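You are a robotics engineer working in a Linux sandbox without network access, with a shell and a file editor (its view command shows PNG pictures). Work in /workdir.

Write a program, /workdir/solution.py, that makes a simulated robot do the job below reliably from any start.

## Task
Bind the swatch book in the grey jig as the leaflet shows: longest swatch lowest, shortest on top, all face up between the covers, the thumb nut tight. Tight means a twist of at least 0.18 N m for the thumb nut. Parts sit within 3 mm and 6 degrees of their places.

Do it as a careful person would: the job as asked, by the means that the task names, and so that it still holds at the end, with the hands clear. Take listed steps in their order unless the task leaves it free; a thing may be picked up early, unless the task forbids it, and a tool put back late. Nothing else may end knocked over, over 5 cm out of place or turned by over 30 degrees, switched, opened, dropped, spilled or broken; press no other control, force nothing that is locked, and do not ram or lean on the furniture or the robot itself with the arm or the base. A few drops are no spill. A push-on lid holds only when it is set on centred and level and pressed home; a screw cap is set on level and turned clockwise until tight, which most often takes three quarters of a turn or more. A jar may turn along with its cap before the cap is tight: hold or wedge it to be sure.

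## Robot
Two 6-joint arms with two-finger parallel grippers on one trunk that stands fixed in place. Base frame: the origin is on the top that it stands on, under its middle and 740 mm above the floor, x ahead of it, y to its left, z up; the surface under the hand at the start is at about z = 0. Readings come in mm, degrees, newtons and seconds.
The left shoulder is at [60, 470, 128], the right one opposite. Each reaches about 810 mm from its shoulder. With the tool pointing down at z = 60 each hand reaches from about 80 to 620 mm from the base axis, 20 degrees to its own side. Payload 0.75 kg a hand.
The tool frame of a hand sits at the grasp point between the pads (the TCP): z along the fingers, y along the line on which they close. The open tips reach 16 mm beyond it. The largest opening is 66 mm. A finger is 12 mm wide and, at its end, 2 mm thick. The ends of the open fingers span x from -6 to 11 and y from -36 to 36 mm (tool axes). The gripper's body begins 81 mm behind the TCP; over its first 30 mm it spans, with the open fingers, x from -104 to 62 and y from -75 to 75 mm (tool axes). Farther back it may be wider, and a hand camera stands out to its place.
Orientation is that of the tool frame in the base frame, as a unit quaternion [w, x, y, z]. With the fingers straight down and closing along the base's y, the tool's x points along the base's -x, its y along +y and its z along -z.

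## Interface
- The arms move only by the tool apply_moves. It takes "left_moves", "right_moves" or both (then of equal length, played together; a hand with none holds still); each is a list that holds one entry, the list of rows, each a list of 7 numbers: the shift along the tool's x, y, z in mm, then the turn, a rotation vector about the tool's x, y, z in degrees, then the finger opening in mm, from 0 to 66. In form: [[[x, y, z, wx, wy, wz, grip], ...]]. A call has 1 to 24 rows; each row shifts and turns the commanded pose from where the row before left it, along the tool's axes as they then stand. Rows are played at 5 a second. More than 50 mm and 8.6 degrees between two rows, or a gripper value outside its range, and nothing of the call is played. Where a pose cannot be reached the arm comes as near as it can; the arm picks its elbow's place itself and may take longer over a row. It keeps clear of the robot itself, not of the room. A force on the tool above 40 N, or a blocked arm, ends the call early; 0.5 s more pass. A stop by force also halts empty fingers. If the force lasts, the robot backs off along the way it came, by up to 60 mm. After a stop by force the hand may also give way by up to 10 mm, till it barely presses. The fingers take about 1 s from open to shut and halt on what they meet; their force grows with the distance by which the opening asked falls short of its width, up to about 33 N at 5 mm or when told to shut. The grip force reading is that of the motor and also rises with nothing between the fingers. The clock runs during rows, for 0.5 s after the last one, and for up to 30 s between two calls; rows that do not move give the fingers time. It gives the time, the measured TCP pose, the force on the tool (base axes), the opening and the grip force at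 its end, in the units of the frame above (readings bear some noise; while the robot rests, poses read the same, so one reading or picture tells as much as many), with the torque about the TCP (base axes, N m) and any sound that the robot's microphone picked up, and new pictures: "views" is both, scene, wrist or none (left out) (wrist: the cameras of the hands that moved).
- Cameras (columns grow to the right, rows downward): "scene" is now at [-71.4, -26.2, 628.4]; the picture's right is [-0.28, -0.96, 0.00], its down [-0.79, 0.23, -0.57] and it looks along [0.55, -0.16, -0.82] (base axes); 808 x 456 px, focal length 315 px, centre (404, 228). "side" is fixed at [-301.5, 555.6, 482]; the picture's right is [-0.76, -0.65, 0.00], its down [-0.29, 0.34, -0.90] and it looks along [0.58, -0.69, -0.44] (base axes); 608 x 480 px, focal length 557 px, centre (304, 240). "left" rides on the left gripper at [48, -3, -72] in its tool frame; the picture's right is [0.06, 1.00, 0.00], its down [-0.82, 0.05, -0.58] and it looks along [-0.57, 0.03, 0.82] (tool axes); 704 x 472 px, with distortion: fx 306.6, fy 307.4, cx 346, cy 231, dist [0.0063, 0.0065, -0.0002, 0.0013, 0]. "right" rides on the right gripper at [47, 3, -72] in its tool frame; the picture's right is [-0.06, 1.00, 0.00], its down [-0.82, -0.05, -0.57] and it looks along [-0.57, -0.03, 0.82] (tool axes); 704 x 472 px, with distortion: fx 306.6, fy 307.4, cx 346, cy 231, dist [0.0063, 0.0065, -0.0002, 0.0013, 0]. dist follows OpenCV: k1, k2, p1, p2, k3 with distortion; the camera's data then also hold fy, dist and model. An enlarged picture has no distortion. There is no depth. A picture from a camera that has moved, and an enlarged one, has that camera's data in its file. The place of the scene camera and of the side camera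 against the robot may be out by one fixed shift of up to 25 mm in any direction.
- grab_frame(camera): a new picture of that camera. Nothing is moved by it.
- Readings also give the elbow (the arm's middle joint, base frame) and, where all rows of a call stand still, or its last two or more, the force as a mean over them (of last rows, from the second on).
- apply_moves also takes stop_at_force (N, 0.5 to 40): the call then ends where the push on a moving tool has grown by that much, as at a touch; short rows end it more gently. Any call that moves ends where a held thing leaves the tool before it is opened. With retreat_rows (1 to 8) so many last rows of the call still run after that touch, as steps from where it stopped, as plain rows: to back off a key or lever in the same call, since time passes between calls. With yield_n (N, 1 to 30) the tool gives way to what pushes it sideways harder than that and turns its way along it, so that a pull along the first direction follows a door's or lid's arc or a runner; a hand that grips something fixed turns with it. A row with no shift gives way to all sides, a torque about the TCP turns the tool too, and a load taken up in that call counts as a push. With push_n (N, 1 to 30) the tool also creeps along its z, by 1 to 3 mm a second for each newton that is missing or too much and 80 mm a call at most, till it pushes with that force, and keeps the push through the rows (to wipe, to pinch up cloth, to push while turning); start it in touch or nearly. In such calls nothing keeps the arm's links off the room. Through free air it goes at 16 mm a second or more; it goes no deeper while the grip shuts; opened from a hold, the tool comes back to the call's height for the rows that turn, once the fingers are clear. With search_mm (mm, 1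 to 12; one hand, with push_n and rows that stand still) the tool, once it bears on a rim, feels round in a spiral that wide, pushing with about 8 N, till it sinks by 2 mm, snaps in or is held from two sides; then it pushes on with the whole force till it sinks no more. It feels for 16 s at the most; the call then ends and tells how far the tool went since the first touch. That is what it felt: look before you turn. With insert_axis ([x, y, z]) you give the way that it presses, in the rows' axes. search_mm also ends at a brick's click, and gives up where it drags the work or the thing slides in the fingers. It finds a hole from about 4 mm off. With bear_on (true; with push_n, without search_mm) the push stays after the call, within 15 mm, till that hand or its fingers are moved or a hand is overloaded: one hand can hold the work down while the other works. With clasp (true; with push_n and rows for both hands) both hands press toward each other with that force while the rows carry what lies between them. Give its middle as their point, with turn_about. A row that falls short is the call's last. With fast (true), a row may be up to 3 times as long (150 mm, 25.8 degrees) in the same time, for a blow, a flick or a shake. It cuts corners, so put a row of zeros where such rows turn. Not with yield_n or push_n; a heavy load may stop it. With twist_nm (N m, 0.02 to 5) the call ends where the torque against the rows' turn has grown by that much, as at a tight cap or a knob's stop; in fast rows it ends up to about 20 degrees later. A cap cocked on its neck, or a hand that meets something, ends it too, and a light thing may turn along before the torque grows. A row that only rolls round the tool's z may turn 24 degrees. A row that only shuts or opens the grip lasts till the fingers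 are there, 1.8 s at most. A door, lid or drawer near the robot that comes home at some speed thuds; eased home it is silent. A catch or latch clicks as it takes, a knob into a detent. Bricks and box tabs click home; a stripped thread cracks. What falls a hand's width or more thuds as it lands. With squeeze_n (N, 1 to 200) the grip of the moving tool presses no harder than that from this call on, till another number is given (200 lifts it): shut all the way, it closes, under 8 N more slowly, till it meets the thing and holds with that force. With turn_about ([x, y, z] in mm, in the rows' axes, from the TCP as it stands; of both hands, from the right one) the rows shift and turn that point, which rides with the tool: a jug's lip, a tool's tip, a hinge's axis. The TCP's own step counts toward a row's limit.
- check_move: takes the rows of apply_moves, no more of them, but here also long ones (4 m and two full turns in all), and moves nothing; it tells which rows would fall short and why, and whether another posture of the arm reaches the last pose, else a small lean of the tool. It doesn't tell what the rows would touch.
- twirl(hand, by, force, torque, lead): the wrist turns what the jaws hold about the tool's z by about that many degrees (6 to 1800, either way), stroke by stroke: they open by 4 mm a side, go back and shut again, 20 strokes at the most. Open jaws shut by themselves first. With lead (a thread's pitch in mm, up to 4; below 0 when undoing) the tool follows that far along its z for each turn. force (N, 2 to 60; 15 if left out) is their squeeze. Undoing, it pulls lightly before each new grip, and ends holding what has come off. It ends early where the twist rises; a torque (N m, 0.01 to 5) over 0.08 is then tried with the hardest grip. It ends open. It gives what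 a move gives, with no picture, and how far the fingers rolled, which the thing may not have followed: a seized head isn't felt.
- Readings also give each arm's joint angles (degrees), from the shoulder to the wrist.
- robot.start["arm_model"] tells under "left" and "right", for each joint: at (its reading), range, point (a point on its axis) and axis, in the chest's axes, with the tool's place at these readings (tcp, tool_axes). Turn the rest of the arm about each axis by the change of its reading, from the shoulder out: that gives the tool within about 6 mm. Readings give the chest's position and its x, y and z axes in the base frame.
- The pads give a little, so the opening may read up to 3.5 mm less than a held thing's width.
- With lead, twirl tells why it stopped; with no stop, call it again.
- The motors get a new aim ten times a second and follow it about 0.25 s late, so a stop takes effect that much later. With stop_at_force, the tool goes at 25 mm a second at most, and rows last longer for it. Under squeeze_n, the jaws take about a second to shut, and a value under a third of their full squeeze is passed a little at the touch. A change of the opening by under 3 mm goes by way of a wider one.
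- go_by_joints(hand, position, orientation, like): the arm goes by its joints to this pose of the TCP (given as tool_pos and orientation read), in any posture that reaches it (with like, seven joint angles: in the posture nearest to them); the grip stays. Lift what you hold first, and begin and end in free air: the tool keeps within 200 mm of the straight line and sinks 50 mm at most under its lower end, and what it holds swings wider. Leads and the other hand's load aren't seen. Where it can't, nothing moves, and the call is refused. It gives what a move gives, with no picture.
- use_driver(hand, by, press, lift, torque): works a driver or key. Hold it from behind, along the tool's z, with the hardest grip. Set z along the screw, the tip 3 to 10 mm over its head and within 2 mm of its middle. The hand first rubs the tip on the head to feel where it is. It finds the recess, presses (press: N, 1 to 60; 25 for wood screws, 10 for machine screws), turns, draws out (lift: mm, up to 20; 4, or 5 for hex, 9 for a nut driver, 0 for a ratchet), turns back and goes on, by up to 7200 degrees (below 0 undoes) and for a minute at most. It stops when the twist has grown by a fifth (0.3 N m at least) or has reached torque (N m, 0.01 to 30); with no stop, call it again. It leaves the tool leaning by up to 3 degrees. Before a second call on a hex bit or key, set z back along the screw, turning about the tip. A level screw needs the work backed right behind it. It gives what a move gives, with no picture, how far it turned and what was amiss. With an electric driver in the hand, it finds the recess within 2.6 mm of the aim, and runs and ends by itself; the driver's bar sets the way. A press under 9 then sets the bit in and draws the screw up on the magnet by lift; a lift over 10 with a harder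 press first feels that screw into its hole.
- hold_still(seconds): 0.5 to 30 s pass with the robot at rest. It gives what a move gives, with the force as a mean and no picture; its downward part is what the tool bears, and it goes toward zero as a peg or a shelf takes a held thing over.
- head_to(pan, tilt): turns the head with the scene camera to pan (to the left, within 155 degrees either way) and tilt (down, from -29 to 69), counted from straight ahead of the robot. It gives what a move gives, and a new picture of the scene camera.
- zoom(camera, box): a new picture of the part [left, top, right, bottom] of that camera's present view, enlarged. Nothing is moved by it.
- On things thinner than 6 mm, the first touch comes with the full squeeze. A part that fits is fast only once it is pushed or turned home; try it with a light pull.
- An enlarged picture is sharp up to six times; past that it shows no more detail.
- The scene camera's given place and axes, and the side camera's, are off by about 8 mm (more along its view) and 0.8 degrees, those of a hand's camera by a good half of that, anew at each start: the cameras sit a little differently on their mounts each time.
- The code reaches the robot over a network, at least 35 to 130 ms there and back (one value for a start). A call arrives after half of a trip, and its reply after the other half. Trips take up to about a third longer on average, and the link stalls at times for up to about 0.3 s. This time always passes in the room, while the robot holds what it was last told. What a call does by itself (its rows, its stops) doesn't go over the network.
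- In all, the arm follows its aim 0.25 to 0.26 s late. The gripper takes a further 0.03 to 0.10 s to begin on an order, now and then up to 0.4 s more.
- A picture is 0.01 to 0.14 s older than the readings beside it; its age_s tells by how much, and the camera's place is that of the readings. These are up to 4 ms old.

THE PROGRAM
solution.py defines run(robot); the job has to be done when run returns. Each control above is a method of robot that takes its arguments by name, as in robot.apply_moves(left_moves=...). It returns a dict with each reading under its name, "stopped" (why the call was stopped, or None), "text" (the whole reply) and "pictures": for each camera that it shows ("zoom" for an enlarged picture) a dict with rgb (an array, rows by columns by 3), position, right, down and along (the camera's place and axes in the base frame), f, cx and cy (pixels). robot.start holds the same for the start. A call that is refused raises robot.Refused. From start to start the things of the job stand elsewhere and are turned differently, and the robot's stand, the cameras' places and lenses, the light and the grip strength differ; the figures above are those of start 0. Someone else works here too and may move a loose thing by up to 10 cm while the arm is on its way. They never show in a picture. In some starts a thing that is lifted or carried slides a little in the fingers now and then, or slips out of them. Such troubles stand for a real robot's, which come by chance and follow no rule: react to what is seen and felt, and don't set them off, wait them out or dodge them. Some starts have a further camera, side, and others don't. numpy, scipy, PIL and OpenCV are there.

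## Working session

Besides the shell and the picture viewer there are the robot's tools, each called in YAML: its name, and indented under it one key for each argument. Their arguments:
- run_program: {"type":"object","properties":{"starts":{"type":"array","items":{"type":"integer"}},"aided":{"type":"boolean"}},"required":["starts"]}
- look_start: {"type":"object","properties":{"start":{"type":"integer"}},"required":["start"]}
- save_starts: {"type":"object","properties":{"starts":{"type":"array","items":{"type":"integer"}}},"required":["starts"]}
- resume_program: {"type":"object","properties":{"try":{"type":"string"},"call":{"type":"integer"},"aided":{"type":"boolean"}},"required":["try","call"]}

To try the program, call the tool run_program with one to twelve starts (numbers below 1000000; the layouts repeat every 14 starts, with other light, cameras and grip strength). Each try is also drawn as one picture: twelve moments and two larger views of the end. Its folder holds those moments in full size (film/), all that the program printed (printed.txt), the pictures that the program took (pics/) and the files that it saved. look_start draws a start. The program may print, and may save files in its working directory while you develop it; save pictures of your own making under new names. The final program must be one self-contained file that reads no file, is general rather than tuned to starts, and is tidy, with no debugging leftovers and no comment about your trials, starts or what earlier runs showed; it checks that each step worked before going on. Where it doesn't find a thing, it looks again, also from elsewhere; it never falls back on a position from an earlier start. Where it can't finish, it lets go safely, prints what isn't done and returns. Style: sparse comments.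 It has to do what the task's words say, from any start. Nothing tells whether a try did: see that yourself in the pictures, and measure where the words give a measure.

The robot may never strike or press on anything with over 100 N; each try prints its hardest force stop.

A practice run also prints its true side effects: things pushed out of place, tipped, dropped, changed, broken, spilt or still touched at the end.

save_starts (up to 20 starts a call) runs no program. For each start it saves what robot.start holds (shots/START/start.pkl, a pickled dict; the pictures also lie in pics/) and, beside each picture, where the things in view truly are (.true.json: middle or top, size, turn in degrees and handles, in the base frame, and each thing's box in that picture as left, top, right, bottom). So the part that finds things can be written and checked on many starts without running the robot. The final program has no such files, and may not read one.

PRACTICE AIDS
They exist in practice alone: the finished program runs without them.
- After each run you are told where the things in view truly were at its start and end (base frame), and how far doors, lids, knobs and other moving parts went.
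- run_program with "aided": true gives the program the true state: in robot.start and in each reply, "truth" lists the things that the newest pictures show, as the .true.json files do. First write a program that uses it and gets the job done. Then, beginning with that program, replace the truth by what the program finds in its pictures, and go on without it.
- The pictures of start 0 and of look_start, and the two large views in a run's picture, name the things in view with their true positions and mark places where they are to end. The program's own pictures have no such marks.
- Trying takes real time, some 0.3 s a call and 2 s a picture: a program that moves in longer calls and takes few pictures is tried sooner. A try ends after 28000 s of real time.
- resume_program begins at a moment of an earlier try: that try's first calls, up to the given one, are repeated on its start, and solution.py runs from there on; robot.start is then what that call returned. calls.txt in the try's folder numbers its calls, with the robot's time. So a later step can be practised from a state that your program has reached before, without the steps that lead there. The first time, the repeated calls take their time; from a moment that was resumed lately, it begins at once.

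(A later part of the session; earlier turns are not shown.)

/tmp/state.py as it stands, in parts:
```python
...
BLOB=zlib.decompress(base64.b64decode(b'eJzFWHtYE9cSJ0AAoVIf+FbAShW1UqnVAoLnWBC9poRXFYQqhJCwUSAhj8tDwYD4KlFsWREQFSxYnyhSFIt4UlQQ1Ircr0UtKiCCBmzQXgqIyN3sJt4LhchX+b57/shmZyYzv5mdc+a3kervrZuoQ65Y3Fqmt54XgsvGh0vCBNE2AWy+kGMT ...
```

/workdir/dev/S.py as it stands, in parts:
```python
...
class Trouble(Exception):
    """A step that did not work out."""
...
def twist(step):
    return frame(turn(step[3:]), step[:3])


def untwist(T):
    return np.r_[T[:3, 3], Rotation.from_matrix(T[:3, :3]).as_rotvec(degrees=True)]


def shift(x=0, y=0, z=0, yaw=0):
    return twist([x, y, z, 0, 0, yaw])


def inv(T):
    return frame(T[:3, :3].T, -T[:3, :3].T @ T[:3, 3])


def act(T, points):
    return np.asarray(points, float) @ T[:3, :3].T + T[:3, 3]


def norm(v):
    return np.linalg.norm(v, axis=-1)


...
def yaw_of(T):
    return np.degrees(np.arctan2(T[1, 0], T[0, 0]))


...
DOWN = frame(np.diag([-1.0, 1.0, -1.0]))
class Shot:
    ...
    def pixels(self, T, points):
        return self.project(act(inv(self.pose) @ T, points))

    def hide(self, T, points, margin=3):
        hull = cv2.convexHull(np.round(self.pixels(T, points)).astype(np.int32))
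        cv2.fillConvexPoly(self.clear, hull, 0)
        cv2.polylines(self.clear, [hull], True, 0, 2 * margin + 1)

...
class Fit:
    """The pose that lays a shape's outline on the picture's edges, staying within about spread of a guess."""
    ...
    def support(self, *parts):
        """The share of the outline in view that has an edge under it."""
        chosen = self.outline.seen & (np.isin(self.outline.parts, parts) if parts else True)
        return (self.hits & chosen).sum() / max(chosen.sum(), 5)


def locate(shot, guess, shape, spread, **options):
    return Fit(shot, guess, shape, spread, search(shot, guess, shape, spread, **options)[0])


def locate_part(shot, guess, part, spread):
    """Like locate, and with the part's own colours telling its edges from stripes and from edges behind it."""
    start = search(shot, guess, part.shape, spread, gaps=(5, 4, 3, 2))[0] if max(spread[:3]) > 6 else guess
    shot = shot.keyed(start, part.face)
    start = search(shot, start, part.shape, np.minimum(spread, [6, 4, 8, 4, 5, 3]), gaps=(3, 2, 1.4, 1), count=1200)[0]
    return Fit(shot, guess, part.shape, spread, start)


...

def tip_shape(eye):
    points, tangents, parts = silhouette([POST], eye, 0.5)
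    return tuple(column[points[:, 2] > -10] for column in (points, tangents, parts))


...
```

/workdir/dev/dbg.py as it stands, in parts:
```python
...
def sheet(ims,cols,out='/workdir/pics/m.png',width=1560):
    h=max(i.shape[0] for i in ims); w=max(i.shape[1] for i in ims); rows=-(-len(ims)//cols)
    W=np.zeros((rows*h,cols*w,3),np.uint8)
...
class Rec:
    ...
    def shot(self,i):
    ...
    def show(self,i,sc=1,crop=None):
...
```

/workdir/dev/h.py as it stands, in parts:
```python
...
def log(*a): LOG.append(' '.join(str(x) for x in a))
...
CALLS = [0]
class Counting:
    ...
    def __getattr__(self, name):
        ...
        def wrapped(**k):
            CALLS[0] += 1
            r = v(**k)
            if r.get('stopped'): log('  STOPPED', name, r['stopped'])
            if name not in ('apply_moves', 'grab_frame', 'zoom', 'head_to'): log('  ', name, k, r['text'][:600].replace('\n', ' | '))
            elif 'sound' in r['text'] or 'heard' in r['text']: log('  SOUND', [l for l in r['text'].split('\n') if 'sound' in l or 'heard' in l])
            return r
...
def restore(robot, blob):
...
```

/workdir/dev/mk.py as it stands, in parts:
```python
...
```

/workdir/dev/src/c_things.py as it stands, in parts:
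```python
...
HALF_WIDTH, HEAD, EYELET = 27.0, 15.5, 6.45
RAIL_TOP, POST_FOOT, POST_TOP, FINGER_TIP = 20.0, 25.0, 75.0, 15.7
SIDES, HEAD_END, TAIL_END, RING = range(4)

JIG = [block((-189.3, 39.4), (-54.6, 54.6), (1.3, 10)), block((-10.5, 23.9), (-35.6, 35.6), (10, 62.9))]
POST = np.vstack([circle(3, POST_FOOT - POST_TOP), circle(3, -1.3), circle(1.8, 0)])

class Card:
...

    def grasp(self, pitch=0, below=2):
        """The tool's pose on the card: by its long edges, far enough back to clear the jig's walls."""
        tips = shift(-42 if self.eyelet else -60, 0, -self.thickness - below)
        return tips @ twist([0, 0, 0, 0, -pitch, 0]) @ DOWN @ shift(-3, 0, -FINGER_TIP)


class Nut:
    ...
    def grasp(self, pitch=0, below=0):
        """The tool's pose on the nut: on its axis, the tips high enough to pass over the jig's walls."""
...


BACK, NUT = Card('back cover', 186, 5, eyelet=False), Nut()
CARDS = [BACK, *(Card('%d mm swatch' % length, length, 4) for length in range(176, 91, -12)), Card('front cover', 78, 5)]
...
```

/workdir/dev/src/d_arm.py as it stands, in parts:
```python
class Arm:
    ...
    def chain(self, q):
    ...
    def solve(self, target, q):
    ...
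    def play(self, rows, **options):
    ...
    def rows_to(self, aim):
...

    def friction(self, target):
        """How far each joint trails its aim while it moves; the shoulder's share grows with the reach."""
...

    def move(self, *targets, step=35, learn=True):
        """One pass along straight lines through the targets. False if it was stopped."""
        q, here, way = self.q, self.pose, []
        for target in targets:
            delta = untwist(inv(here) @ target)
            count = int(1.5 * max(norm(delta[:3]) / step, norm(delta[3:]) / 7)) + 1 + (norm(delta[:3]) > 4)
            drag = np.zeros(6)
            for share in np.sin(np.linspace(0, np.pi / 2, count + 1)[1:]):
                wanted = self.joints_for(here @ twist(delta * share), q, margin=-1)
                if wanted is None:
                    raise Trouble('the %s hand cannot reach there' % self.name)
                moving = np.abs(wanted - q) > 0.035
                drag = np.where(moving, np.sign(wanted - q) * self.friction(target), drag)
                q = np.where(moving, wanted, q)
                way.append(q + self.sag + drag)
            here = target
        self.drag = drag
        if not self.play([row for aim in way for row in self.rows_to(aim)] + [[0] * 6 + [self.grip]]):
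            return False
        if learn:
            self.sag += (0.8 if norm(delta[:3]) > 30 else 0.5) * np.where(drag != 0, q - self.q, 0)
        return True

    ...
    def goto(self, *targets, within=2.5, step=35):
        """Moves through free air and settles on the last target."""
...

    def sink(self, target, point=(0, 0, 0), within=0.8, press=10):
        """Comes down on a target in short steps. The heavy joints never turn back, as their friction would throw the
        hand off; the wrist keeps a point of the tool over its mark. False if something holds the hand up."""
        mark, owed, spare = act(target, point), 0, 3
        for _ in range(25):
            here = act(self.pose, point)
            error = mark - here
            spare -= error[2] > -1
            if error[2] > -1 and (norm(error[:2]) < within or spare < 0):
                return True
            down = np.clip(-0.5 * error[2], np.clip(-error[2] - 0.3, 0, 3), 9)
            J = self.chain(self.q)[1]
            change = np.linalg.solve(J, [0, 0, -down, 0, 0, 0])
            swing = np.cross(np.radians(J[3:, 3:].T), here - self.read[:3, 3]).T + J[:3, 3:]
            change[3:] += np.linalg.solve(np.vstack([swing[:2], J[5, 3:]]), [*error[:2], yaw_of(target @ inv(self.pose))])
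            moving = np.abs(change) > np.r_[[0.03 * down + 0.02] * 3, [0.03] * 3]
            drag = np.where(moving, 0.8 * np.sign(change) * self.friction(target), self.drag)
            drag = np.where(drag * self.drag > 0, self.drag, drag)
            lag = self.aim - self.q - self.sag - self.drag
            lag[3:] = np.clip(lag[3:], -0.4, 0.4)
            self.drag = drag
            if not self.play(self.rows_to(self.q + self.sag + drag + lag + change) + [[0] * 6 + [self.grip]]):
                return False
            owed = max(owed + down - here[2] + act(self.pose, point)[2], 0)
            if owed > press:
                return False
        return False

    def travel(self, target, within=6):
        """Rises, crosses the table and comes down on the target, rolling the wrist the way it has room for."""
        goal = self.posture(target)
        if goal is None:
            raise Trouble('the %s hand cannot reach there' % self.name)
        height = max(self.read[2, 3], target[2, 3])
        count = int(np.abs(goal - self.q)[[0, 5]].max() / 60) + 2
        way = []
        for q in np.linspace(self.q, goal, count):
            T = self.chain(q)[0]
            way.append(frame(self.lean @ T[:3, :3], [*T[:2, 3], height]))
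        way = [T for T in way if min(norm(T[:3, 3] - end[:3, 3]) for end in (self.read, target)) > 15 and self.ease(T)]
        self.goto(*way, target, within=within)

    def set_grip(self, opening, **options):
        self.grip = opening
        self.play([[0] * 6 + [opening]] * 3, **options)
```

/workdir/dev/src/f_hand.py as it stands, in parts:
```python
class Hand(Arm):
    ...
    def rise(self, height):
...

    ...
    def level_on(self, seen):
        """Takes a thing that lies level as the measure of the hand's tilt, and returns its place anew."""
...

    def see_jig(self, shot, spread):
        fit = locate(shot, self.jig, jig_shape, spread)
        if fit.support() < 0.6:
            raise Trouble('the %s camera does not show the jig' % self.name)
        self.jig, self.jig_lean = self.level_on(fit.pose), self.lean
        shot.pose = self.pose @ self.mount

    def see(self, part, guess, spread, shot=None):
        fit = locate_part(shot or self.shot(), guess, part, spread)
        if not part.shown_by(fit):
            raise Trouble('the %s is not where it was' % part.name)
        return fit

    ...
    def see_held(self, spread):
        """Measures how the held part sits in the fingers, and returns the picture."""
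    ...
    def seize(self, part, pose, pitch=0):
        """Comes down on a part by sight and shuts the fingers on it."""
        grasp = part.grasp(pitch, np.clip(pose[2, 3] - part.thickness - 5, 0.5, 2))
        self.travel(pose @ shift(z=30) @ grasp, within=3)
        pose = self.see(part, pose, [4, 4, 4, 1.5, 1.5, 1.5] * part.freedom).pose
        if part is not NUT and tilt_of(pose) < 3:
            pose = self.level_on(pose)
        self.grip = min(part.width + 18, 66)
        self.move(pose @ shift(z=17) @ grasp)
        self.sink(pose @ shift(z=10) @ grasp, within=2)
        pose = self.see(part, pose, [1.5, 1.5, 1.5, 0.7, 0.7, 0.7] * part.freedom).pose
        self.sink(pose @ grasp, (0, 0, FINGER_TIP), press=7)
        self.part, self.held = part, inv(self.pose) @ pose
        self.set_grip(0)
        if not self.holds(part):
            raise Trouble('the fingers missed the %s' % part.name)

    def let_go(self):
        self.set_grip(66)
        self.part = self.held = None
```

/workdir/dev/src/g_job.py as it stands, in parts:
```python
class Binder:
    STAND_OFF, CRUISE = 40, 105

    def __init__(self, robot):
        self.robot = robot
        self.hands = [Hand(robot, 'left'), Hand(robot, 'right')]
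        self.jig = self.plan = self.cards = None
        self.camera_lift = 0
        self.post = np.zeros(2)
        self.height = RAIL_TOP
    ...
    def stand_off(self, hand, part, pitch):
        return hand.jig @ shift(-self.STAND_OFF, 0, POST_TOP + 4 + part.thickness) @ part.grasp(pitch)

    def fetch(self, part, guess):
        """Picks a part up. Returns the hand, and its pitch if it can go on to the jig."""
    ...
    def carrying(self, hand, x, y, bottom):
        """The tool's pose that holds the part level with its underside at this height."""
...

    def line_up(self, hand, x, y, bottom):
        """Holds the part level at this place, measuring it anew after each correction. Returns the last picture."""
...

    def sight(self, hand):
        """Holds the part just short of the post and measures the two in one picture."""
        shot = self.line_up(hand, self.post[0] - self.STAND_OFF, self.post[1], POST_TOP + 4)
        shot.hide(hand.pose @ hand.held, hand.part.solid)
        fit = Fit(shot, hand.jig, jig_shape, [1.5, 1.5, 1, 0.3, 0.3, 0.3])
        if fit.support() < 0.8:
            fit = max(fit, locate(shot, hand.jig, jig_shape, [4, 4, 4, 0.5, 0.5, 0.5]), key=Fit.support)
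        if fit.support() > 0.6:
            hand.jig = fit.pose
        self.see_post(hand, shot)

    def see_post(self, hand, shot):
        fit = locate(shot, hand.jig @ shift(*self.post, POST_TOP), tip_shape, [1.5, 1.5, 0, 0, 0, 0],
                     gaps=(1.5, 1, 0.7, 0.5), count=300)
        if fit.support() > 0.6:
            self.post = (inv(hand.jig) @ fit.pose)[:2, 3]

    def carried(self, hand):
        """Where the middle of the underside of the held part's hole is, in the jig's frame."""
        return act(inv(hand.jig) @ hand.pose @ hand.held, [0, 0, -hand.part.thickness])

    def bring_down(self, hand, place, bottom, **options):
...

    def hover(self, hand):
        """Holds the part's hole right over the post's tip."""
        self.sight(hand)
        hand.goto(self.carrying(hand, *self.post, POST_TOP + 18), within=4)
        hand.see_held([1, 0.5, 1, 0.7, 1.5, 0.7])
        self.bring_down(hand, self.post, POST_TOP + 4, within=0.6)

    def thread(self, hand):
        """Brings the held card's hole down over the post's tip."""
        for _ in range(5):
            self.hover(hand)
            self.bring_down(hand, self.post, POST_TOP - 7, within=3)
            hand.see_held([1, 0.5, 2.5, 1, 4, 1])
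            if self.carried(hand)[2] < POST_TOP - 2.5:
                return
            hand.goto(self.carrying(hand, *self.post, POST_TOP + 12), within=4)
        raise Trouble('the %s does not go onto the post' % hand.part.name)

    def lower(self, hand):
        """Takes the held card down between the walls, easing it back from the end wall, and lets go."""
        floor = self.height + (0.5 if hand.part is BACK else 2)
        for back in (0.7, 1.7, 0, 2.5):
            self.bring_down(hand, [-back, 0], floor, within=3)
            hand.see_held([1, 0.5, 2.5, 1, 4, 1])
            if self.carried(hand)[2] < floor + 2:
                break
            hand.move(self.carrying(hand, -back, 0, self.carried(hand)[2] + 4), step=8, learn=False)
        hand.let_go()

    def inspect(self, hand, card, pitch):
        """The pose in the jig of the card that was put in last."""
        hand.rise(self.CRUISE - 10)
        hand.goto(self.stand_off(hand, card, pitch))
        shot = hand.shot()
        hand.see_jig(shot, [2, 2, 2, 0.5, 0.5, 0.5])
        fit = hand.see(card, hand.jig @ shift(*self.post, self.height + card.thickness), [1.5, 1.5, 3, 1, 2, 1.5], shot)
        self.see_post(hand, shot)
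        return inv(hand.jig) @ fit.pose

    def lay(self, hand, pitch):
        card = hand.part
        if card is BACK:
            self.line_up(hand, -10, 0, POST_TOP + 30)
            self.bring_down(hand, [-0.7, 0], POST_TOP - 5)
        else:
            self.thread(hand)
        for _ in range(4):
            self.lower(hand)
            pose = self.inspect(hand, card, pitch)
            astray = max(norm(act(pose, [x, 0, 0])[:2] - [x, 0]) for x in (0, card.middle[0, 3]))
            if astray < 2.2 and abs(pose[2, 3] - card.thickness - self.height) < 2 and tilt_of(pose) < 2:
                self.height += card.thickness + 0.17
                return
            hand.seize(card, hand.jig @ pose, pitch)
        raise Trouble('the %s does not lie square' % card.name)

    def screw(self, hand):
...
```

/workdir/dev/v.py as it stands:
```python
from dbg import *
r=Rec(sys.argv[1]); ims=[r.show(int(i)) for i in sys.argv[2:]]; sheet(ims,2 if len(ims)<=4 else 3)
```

```bash
cd /workdir/dev; python3 - <<'E'
from dbg import *
r=Rec('017_start4'); ims=[]
for i,f in enumerate(r.fits):
    if f[1]=='tip_shape' and len(ims)<24:
        sh=r.shot(i); u,v=sh.pixels(f[6],np.array([[0,0,-4.]]))[0].astype(int)
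        im=r.show(i,6,(u-20,v-24,u+20,v+20)); im[:22]=0
        fit=Fit(sh,f[6],tip_shape,[0]*6)
        cv2.putText(im,'%d %s %.2f'%(i,f[0][:7],fit.support()),(4,16),0,.55,(255,0,255),2); ims.append(im)
sheet(ims,6)
E
grep -E "IN JIG" ../runs/017_start4/log.txt | cut -c1-120
```

```text
   IN JIG [-4.4 -0.8 23.8  0.   1.9 -0.5] want z 25.0 post [-2.8 -1.1]
   IN JIG [ 0.8 -0.2 25.8  0.1 -0.3 -0.1] want z 25.0 post [-2.8 -1.1]
   IN JIG [ 0.  -0.4 30.   0.1 -0.3  1.9] want z 29.17 post [ 0.4 -0.3]
   IN JIG [ 0.7 -0.3 29.9  0.1 -0.2  1.2] want z 29.17 post [ 1.3 -1.2]
   IN JIG [ 0.4  0.7 33.3 -0.1  0.2 -0.1] want z 33.34 post [ 0.7 -0. ]
   IN JIG [-0.4 -0.5 37.7  0.1  0.3 -1.5] want z 37.510000000000005 post [-0.   0.1]
   IN JIG [-0.7 -0.7 42.7  0.2 -0.1 -0.2] want z 41.68000000000001 post [-0.5  0. ]
   IN JIG [ 0.2  0.1 46.1 -0.1  0.2 -0.3] want z 45.85000000000001 post [0.3 0.3]
   IN JIG [-1.6 -0.7 50.8 -0.   0.5 -0.4] want z 50.02000000000001 post [-0.6 -1. ]
   IN JIG [-1.9 -0.6 54.8  0.2 -0.3 -0.2] want z 54.19000000000001 post [-0.8 -0.3]
   IN JIG [ 0.2  0.1 58.7  0.   0.1 -1.6] want z 58.360000000000014 post [-0.  1.]
   IN JIG [-1.1  0.  63.9  0.1 -0.6  0. ] want z 63.530000000000015 post [-0.7  0. ]
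```

View /workdir/pics/m.png

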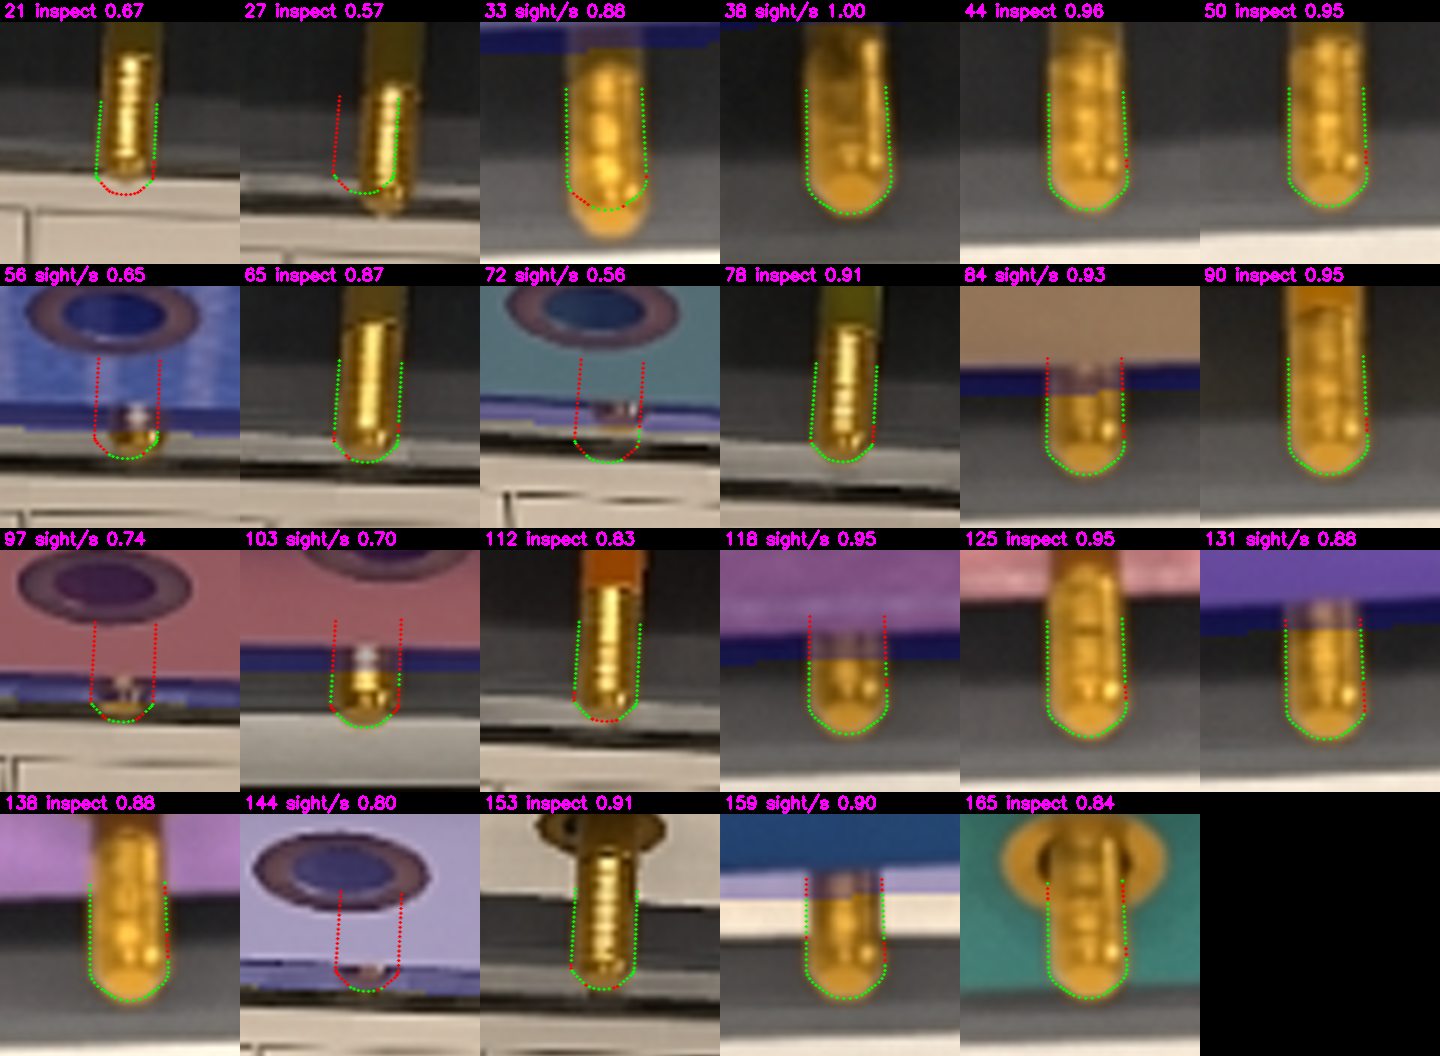

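```bash
cd /workdir/dev; sed -n '1,/add \[.176/p' ../runs/017_start4/log.txt | cut -c1-200 | grep -E "#(9|1[0-9]|2[0-9]) "; python3 v.py 017_start4 11 17 18 20
```

```text
  #9 prepare/see_jig jig_shape [381.2 -31.5  -3.3   0.1  -0.2   1.6] d [ 0.4  5.6 -4.9  0.1 -0.2  1.8] sup [1.0, 1.0]
  #10 prepare/see_jig jig_shape [374.4 -43.4   3.3   2.   -1.1  -1.9] d [ 5.9 11.   3.3  2.  -1.1 -2. ] sup [1.0, 1.0]
  #11 prepare/see_jig jig_shape [372.  -46.3   0.8  -0.   -0.1  -1.9] d [ 0.1  1.4  0.3 -0.  -0.1  0. ] sup [1.0, 1.0]
  #14 add/fetch back cover [407.4 203.   18.5  -1.    2.8  93.5] d [-7.9  6.9 -1.6 -3.6  3.7 -1.7] sup [1.0, 0.94, 1.0]
  #15 fetch/seize back cover [404.6 207.1  23.2  -0.4   0.2  95.4] d [-0.1  4.8 -0.6 -0.1  0.3  1.9] sup [0.98, 0.89, 0.0]
  #16 fetch/seize back cover [404.4 207.3  23.9   0.   -0.1  95.6] d [-0.   0.2  0.3 -0.  -0.   0.2] sup [1.0, 0.89, 0.0]
  #17 line_up/see_held back cover [371.2 -31.2 106.3   0.3   0.    1.4] d [ 1.3  0.2 -0.1 -0.   0.1 -0.2] sup [1.0, 0.89, 0.0]
  #18 lower/see_held back cover [380.8 -30.2  21.8  -0.9   0.8   2. ] d [ 0.2  0.3 -4.2 -0.5  3.7  0.2] sup [1.0, 0.89, 0.0]
  #19 inspect/see_jig jig_shape [386.7 -29.9  -3.4   0.1  -0.2   1.7] d [ 5.8  1.6  0.2  0.1 -0.2  0.2] sup [0.95, 0.75]
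  #20 lay/inspect back cover [382.  -31.   20.1  -0.    1.9   1.2] d [-4.4 -0.8 -1.2  0.   1.9 -0.5] sup [0.97, 0.89]
  #21 inspect/see_post tip_shape [383.6 -31.1  71.2   0.    0.    1.7] d [-2.8 -1.1 -0.   0.   0.  -0. ] sup [0.78]
  #22 lay/seize back cover [378.8 -33.3  22.2  -0.4   1.4   1.2] d [-3.3 -2.2  2.  -0.4 -0.5 -0.1] sup [1.0, 0.89, 0.0]
  #23 lay/seize back cover [379.7 -32.2  23.8   0.1  -0.2   1.4] d [-0.1  0.8  0.2  0.1 -0.2  0.3] sup [1.0, 0.89, 0.0]
  #24 lower/see_held back cover [384.8 -30.8  23.4   0.4  -1.3   2.2] d [-0.1  0.6 -1.3  0.1  1.2  0.5] sup [1.0, 0.89, 0.0]
  #25 inspect/see_jig jig_shape [383.1 -30.8  -1.8   0.3  -1.1   1.6] d [-3.3 -0.7  2.   0.3 -1.1 -0.1] sup [1.0, 1.0]
  #26 lay/inspect back cover [382.2 -31.5  22.1   0.1  -0.3   1.5] d [ 3.6  0.9  0.8  0.1 -0.3 -0.1] sup [1.0, 0.89]
  #27 inspect/see_post tip_shape [379.  -33.9  71.3  -0.   -0.    1.6] d [ 0.4 -1.4  0.  -0.  -0.  -0. ] sup [0.57]
```

View /workdir/pics/m.png

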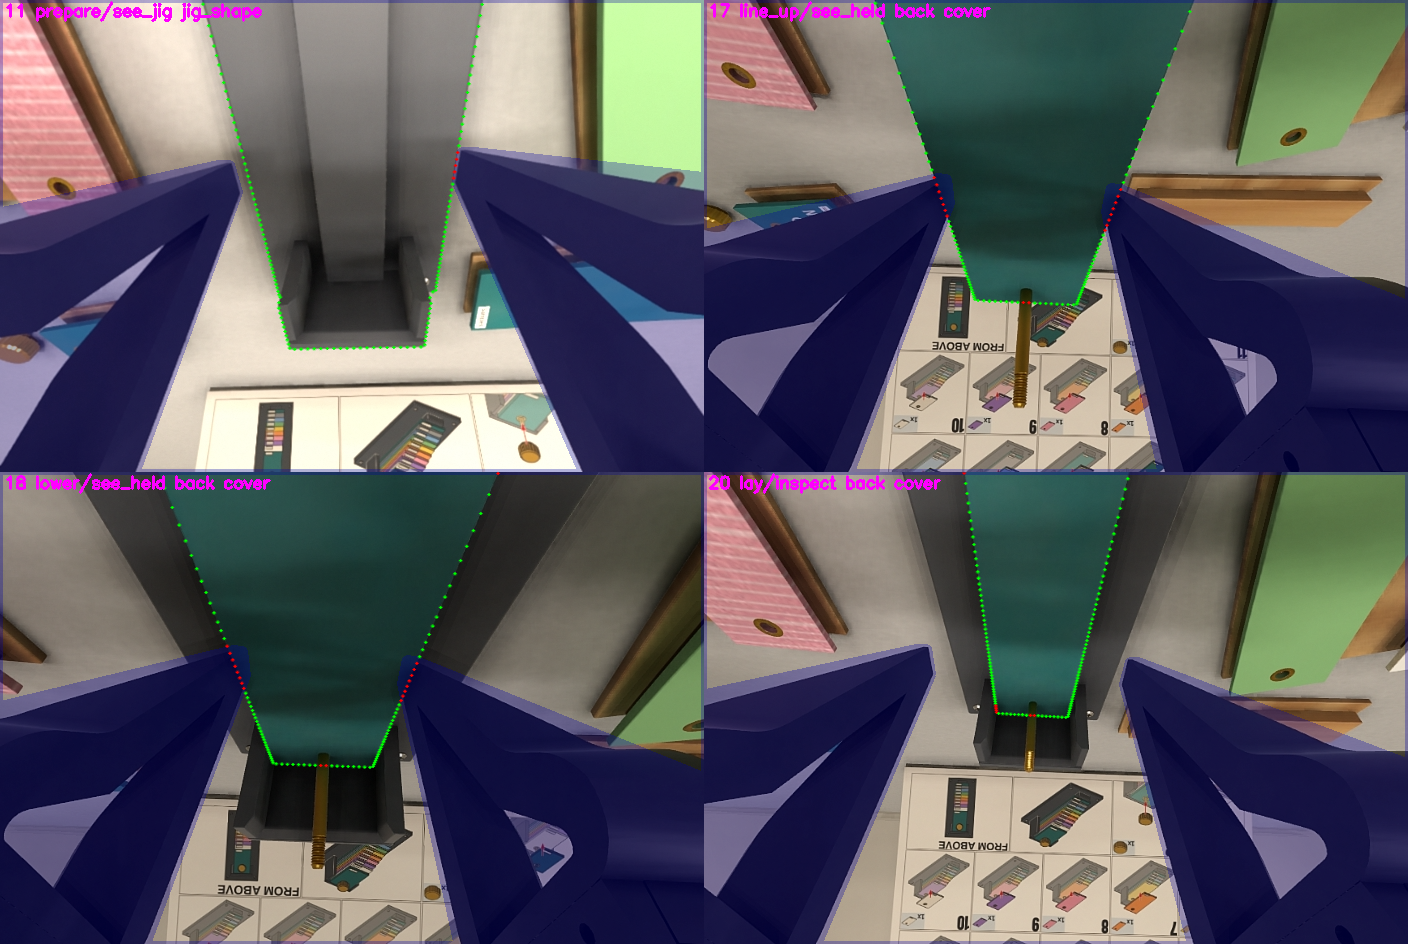

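```bash
cd /workdir/dev; python3 - <<'E'
p='src/c_things.py'; s=open(p).read()
s=s.replace("""    def grasp(self, pitch=0, below=2):""","""    def grasp(self, pitch=0, below=1.5):""")
s=s.replace("""        tips = shift(-42 if self.eyelet else -60, 0, -self.thickness - below)
        return tips @ twist([0, 0, 0, 0, -pitch, 0]) @ DOWN @ shift(-3, 0, -FINGER_TIP)""","""        heel = shift(-47 if self.eyelet else -65, 0, -self.thickness - below)
        return heel @ twist([0, 0, 0, 0, -pitch, 0]) @ DOWN @ shift(*-TIPS[0])""")
s=s.replace("POST = np.vstack(","TIPS = np.array([[7.9, 0, FINGER_TIP], [-1.6, 0, FINGER_TIP]])\nPOST = np.vstack(")
open(p,'w').write(s)

p='src/d_arm.py'; s=open(p).read()
a=s.index("    def sink(self"); b=s.index("    def travel(self")
s=s[:a]+'''    def sink(self, target, point=(0, 0, 0), within=0.8, press=10):
        """Comes down on a target in short steps. The heavy joints never turn back, as their friction would throw the
        hand off; the wrist keeps a point of the tool over its mark. False if something holds the hand up."""
        mark, owed, spare = act(target, point), 0, 3
        for _ in range(25):
            here = act(self.pose, point)
            (*aside, rise), yaw = mark - here, yaw_of(target @ inv(self.pose))
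            spare -= rise > -1
            if rise > -1 and (max(norm(aside), 1.5 * abs(yaw)) < within or spare < 0):
                return True
            down = np.clip(-0.5 * rise, np.clip(-rise - 0.5, 0, 3), 9)
            J = self.chain(self.q)[1]
            swing = np.cross(np.radians(J[3:, 3:].T), here - self.read[:3, 3]).T + J[:3, 3:]
            change = np.linalg.solve(J, [0, 0, -down, 0, 0, 0])
            change[3:] += 0.7 * np.linalg.solve(np.vstack([swing[:2], J[5, 3:]]), [*aside, yaw])
            least = np.repeat([0.03 * down + 0.02, 0.03], 3)
            turning = (np.abs(change) > least) & (change * self.drag <= 0)
            lag = self.aim - self.q - self.sag - self.drag
            lag[3:] = np.clip(lag[3:], -0.5, 0.5)
            self.drag = np.where(turning, 0.6 * np.sign(change) * self.friction(target), self.drag)
            if not self.play(self.rows_to(self.q + self.sag + self.drag + lag + change) + self.pause()):
                return False
            owed = max(owed + down - here[2] + act(self.pose, point)[2], 0)
            if owed > press:
                return False
        return False

    def pause(self, rows=1):
        return [[0] * 6 + [self.grip]] * rows

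    def relax(self):
        """Stops pushing on whatever the hand touches."""
        self.drag = np.zeros(6)
        self.play(self.rows_to(self.q + self.sag) + self.pause())

    def roll(self, angle, step=24, **options):
        """Turns the last joint alone, clockwise as seen from above. False if it was stopped."""
        count = int(abs(angle) / step) + 1
        self.aim[5] -= self.side * angle
        return self.play([[0, 0, 0, 0, 0, angle / count, self.grip]] * count, **options)

    def roll_left(self, way):
        """How far the last joint can still turn clockwise (1) or anticlockwise (-1)."""
        return 155 + way * self.side * self.q[5]

'''+s[b:]
s=s.replace("+ [[0] * 6 + [self.grip]]):\n            return False\n        if learn","+ self.pause()):\n            return False\n        if learn")
s=s.replace("self.play([[0] * 6 + [opening]] * 3, **options)","self.play(self.pause(2), **options)")
open(p,'w').write(s)

p='src/f_hand.py'; s=open(p).read()
a=s.index("    def see_jig"); b=s.index("    def see(self")
s=s[:a]+'''    def fit_jig(self, shot, spread):
        fit = Fit(shot, self.jig, jig_shape, np.minimum(spread, [1.5, 1.5, 1.5, 0.5, 0.5, 0.5]))
        if max(spread) > 4 or min(fit.support(), fit.support(1)) < 0.9:
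            fit = max(fit, locate(shot, self.jig, jig_shape, spread), key=lambda fit: fit.support() + fit.support(1))
        return fit

    def see_jig(self, shot, spread):
        fit = self.fit_jig(shot, spread)
        if fit.support() < 0.6:
            raise Trouble('the %s camera does not show the jig' % self.name)
        self.jig, self.jig_lean = self.level_on(fit.pose), self.lean
        shot.pose = self.pose @ self.mount

'''+s[b:]
s=s.replace("part.thickness - 5, 0.5, 2))","part.thickness - 5, 0, 1.5))")
s=s.replace("""    def let_go(self):
        self.set_grip(66)""","""    def let_go(self):
        self.relax()
        self.set_grip(66)""")
open(p,'w').write(s)

p='src/g_job.py'; s=open(p).read()
s=s.replace("STAND_OFF, CRUISE = 40, 105","STAND_OFF, CRUISE = 46, 105")
s=s.replace("shift(-self.STAND_OFF, 0, POST_TOP + 4 + part.thickness)","shift(-self.STAND_OFF, 0, POST_TOP + part.thickness)")
a=s.index("    def sight("); b=s.index("    def carried(")
s=s[:a]+'''    def sight(self, hand):
        """Holds the part just short of the post and measures the two in one picture."""
        shot = self.line_up(hand, -self.STAND_OFF, 0, POST_TOP)
        shot.hide(hand.pose @ hand.held, hand.part.solid)
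        fit = hand.fit_jig(shot, [4, 4, 4, 0.4, 0.4, 0.4])
        if fit.support() > 0.6:
            hand.jig = fit.pose
        self.see_post(hand, shot)

    def see_post(self, hand, shot):
        fit = locate(shot, hand.jig @ shift(*self.post / 2, POST_TOP), tip_shape, [2.5, 2, 0, 0, 0, 0],
                     gaps=(1.5, 1, 0.7, 0.5), count=400)
        if fit.support() > 0.75 and fit.outline.seen.mean() > 0.45:
            self.post = (inv(hand.jig) @ fit.pose)[:2, 3]

'''+s[b:]
s=s.replace("        hand.goto(self.carrying(hand, *self.post, POST_TOP + 18), within=4)","        hand.goto(*(self.carrying(hand, x, self.post[1], POST_TOP + 18) for x in (-self.STAND_OFF, self.post[0])), within=4)")
s=s.replace("""            hand.goto(self.carrying(hand, *self.post, POST_TOP + 12), within=4)
""","""            hand.goto(*(self.carrying(hand, x, 0, POST_TOP + 14) for x in (0, -self.STAND_OFF)), within=6)
""")
a=s.index("    def lower("); b=s.index("    def inspect(")
s=s[:a]+'''    def lower(self, hand):
        """Takes the held card down between the walls until the fingertips almost touch the pile, and lets go."""
        card = hand.part
        for back in (0.7, 1.7, 0, 2.5):
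            overhang = -act(inv(hand.held), TIPS)[:, 2].min() - card.thickness
            floor = self.height + (1 if card is BACK else np.clip(overhang + 1, 1.5, 5 if card is not CARDS[-1] else 3))
            self.bring_down(hand, [-back, 0], floor, within=1.5, press=7)
            hand.see_held([1, 0.5, 2.5, 1, 4, 1])
            if self.carried(hand)[2] < min(floor + 3, WALL_TOP - 0.5):
                break
            hand.move(self.carrying(hand, -back, 0, self.carried(hand)[2] + 4), step=8, learn=False)
        hand.let_go()

'''+s[b:]
s=s.replace("""            hand.seize(card, hand.jig @ pose, pitch)
""","""            hand.seize(card, hand.jig @ pose, pitch)
            hand.move(self.carrying(hand, -0.7, 0, min(self.carried(hand)[2] + 10, POST_TOP - 8)), step=8)
""")
s=s.replace("hand.see_jig(shot, [2, 2, 2, 0.5, 0.5, 0.5])","hand.see_jig(shot, [3, 3, 3, 0.5, 0.5, 0.5])")
s=s.replace("hand.jig @ shift(*self.post, self.height + card.thickness), [1.5","hand.jig @ shift(z=self.height + card.thickness), [1.5")
open(p,'w').write(s)
p='src/c_things.py'; s=open(p).read()
s=s.replace("RAIL_TOP, POST_FOOT, POST_TOP, FINGER_TIP = 20.0, 25.0, 75.0, 15.7","RAIL_TOP, WALL_TOP, POST_FOOT, POST_TOP, FINGER_TIP = 20.0, 62.9, 25.0, 75.0, 15.7").replace("(10, 62.9))]","(10, WALL_TOP))]")
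open(p,'w').write(s)
p='h.py'; s=open(p).read()
s=s.replace("r['text'][:600].replace","r['text'][-300:].replace")
open(p,'w').write(s)
E
cat > e7.py <<'E'
def experiment(robot):
    b = restore(robot, BLOB); h = b.hands[1]; out = []
    def state(tag):
        r = robot.grab_frame(camera=h.name); t = {x['name']: x for x in r['truth']}
        log('  ', tag, 'tool', untwist(inv(h.jig) @ h.pose @ DOWN), 'F', h.reply['right_wrist_force'], 'M', h.reply['right_moment'], 'w', h.width, h.reply['right_finger_force'],
            [(t[k]['centre'], t[k]['yaw'], t[k]['tilt']) for k in ('thumb nut', 'front cover', 'back cover') if k in t])
    h, _ = b.fetch(NUT, shift(466, -336, 15) @ inv(h.offset))
    b.hover(h)
    b.bring_down(h, b.post, POST_TOP - 7, within=3, press=5)
    h.see_held([1, 0.5, 2.5, 1, 4, 1]); log('carried', b.carried(h), 'held', untwist(h.held)); state('on')
    for k in range(10):
        ok = h.roll(h.roll_left(1), step=14, twist_nm=0.1); state('turned %d call %d' % (k, CALLS[0]))
        if not ok: break
        h.relax(); h.set_grip(44); state('open')
        log('   nut', untwist(inv(h.jig) @ locate_part(h.shot(), h.pose @ h.held, NUT, [2, 2, 3, .05, .05, 0]).pose))
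        h.roll(-h.roll_left(-1))
        log('   nut', untwist(inv(h.jig) @ locate_part(h.shot(), h.pose @ h.held, NUT, [2, 2, 3, .05, .05, 0]).pose))
        h.set_grip(0); state('shut')
    if not ok:
        for k in range(14):
            if h.roll_left(1) < 5: break
            ok = h.roll(4, step=2); state('more %d' % k)
            if abs(h.reply['right_moment'][2]) > 0.45: break
    h.let_go(); state('end'); h.rise(130); state('end')
E
python3 mk.py 017_start4 564 e7.py
```

```text
(no output)
```

resume_program:
  try: "017_start4"
  call: 564
  aided: true

```text
start 4: the program ran to its end; ended at 955 s after 140 calls; force stops 0; side effects: none; picture: runs/020_start4/film.png
truly, at the start (base frame, mm): back cover middle [409.0, 121.0, 43.0], turned 4.0 degrees; grey swatch middle [244.0, -279.0, 18.0], turned -93.0 degrees; blue swatch middle [206.0, 235.0, 18.0], turned -67.0 degrees; green swatch middle [276.0, 80.0, 18.0], turned -67.0 degrees; yellow swatch middle [255.0, -450.0, 18.0], turned -93.0 degrees; orange swatch middle [190.0, 320.0, 18.0], turned -67.0 degrees; pink swatch middle [278.0, -195.0, 18.0], turned -93.0 degrees; purple swatch middle [276.0, -365.0, 18.0], turned -93.0 degrees; white swatch middle [271.0, 170.0, 18.0], turned -67.0 degrees; front cover middle [453.0, -240.0, 19.0], turned -170.0 degrees; thumb nut middle [468.0, -334.0, 8.0], turned -98.0 degrees; card rest middle [409.0, 121.0, 8.0], turned 4.0 degrees; card rest middle [242.0, -321.0, 8.0], turned -93.0 degrees; card rest middle [222.0, 196.0, 8.0], turned -67.0 degrees; card rest middle [453.0, -240.0, 8.0], turned -170.0 degrees; leaflet middle [640.0, 11.0, 133.0], turned -89.0 degrees
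truly, at the end (base frame, mm): back cover middle [297.0, -49.0, 47.0], turned -90.0 degrees; grey swatch middle [301.0, -52.0, 27.0], turned -89.0 degrees; blue swatch middle [309.0, -50.0, 31.0], turned -90.0 degrees; green swatch middle [314.0, -50.0, 35.0], turned -90.0 degrees; yellow swatch middle [320.0, -50.0, 39.0], turned -91.0 degrees; orange swatch middle [326.0, -50.0, 43.0], turned -90.0 degrees; pink swatch middle [331.0, -49.0, 48.0], turned -92.0 degrees; purple swatch middle [337.0, -50.0, 52.0], turned -91.0 degrees; white swatch middle [344.0, -50.0, 56.0], turned -91.0 degrees; front cover middle [350.0, -50.0, 60.0], turned -90.0 degrees; thumb nut middle [360.0, -46.0, 75.0], turned -118.0 degrees; card rest middle [409.0, 121.0, 8.0], turned 4.0 degrees; card rest middle [451.0, -241.0, 8.0], turned -170.0 degrees; leaflet middle [640.0, 11.0, 133.0], turned -89.0 degrees; rolled sock middle [322.0, 485.0, 22.0], turned -23.0 degrees; rolled sock middle [250.0, 485.0, 22.0], turned -90.0 degrees
```

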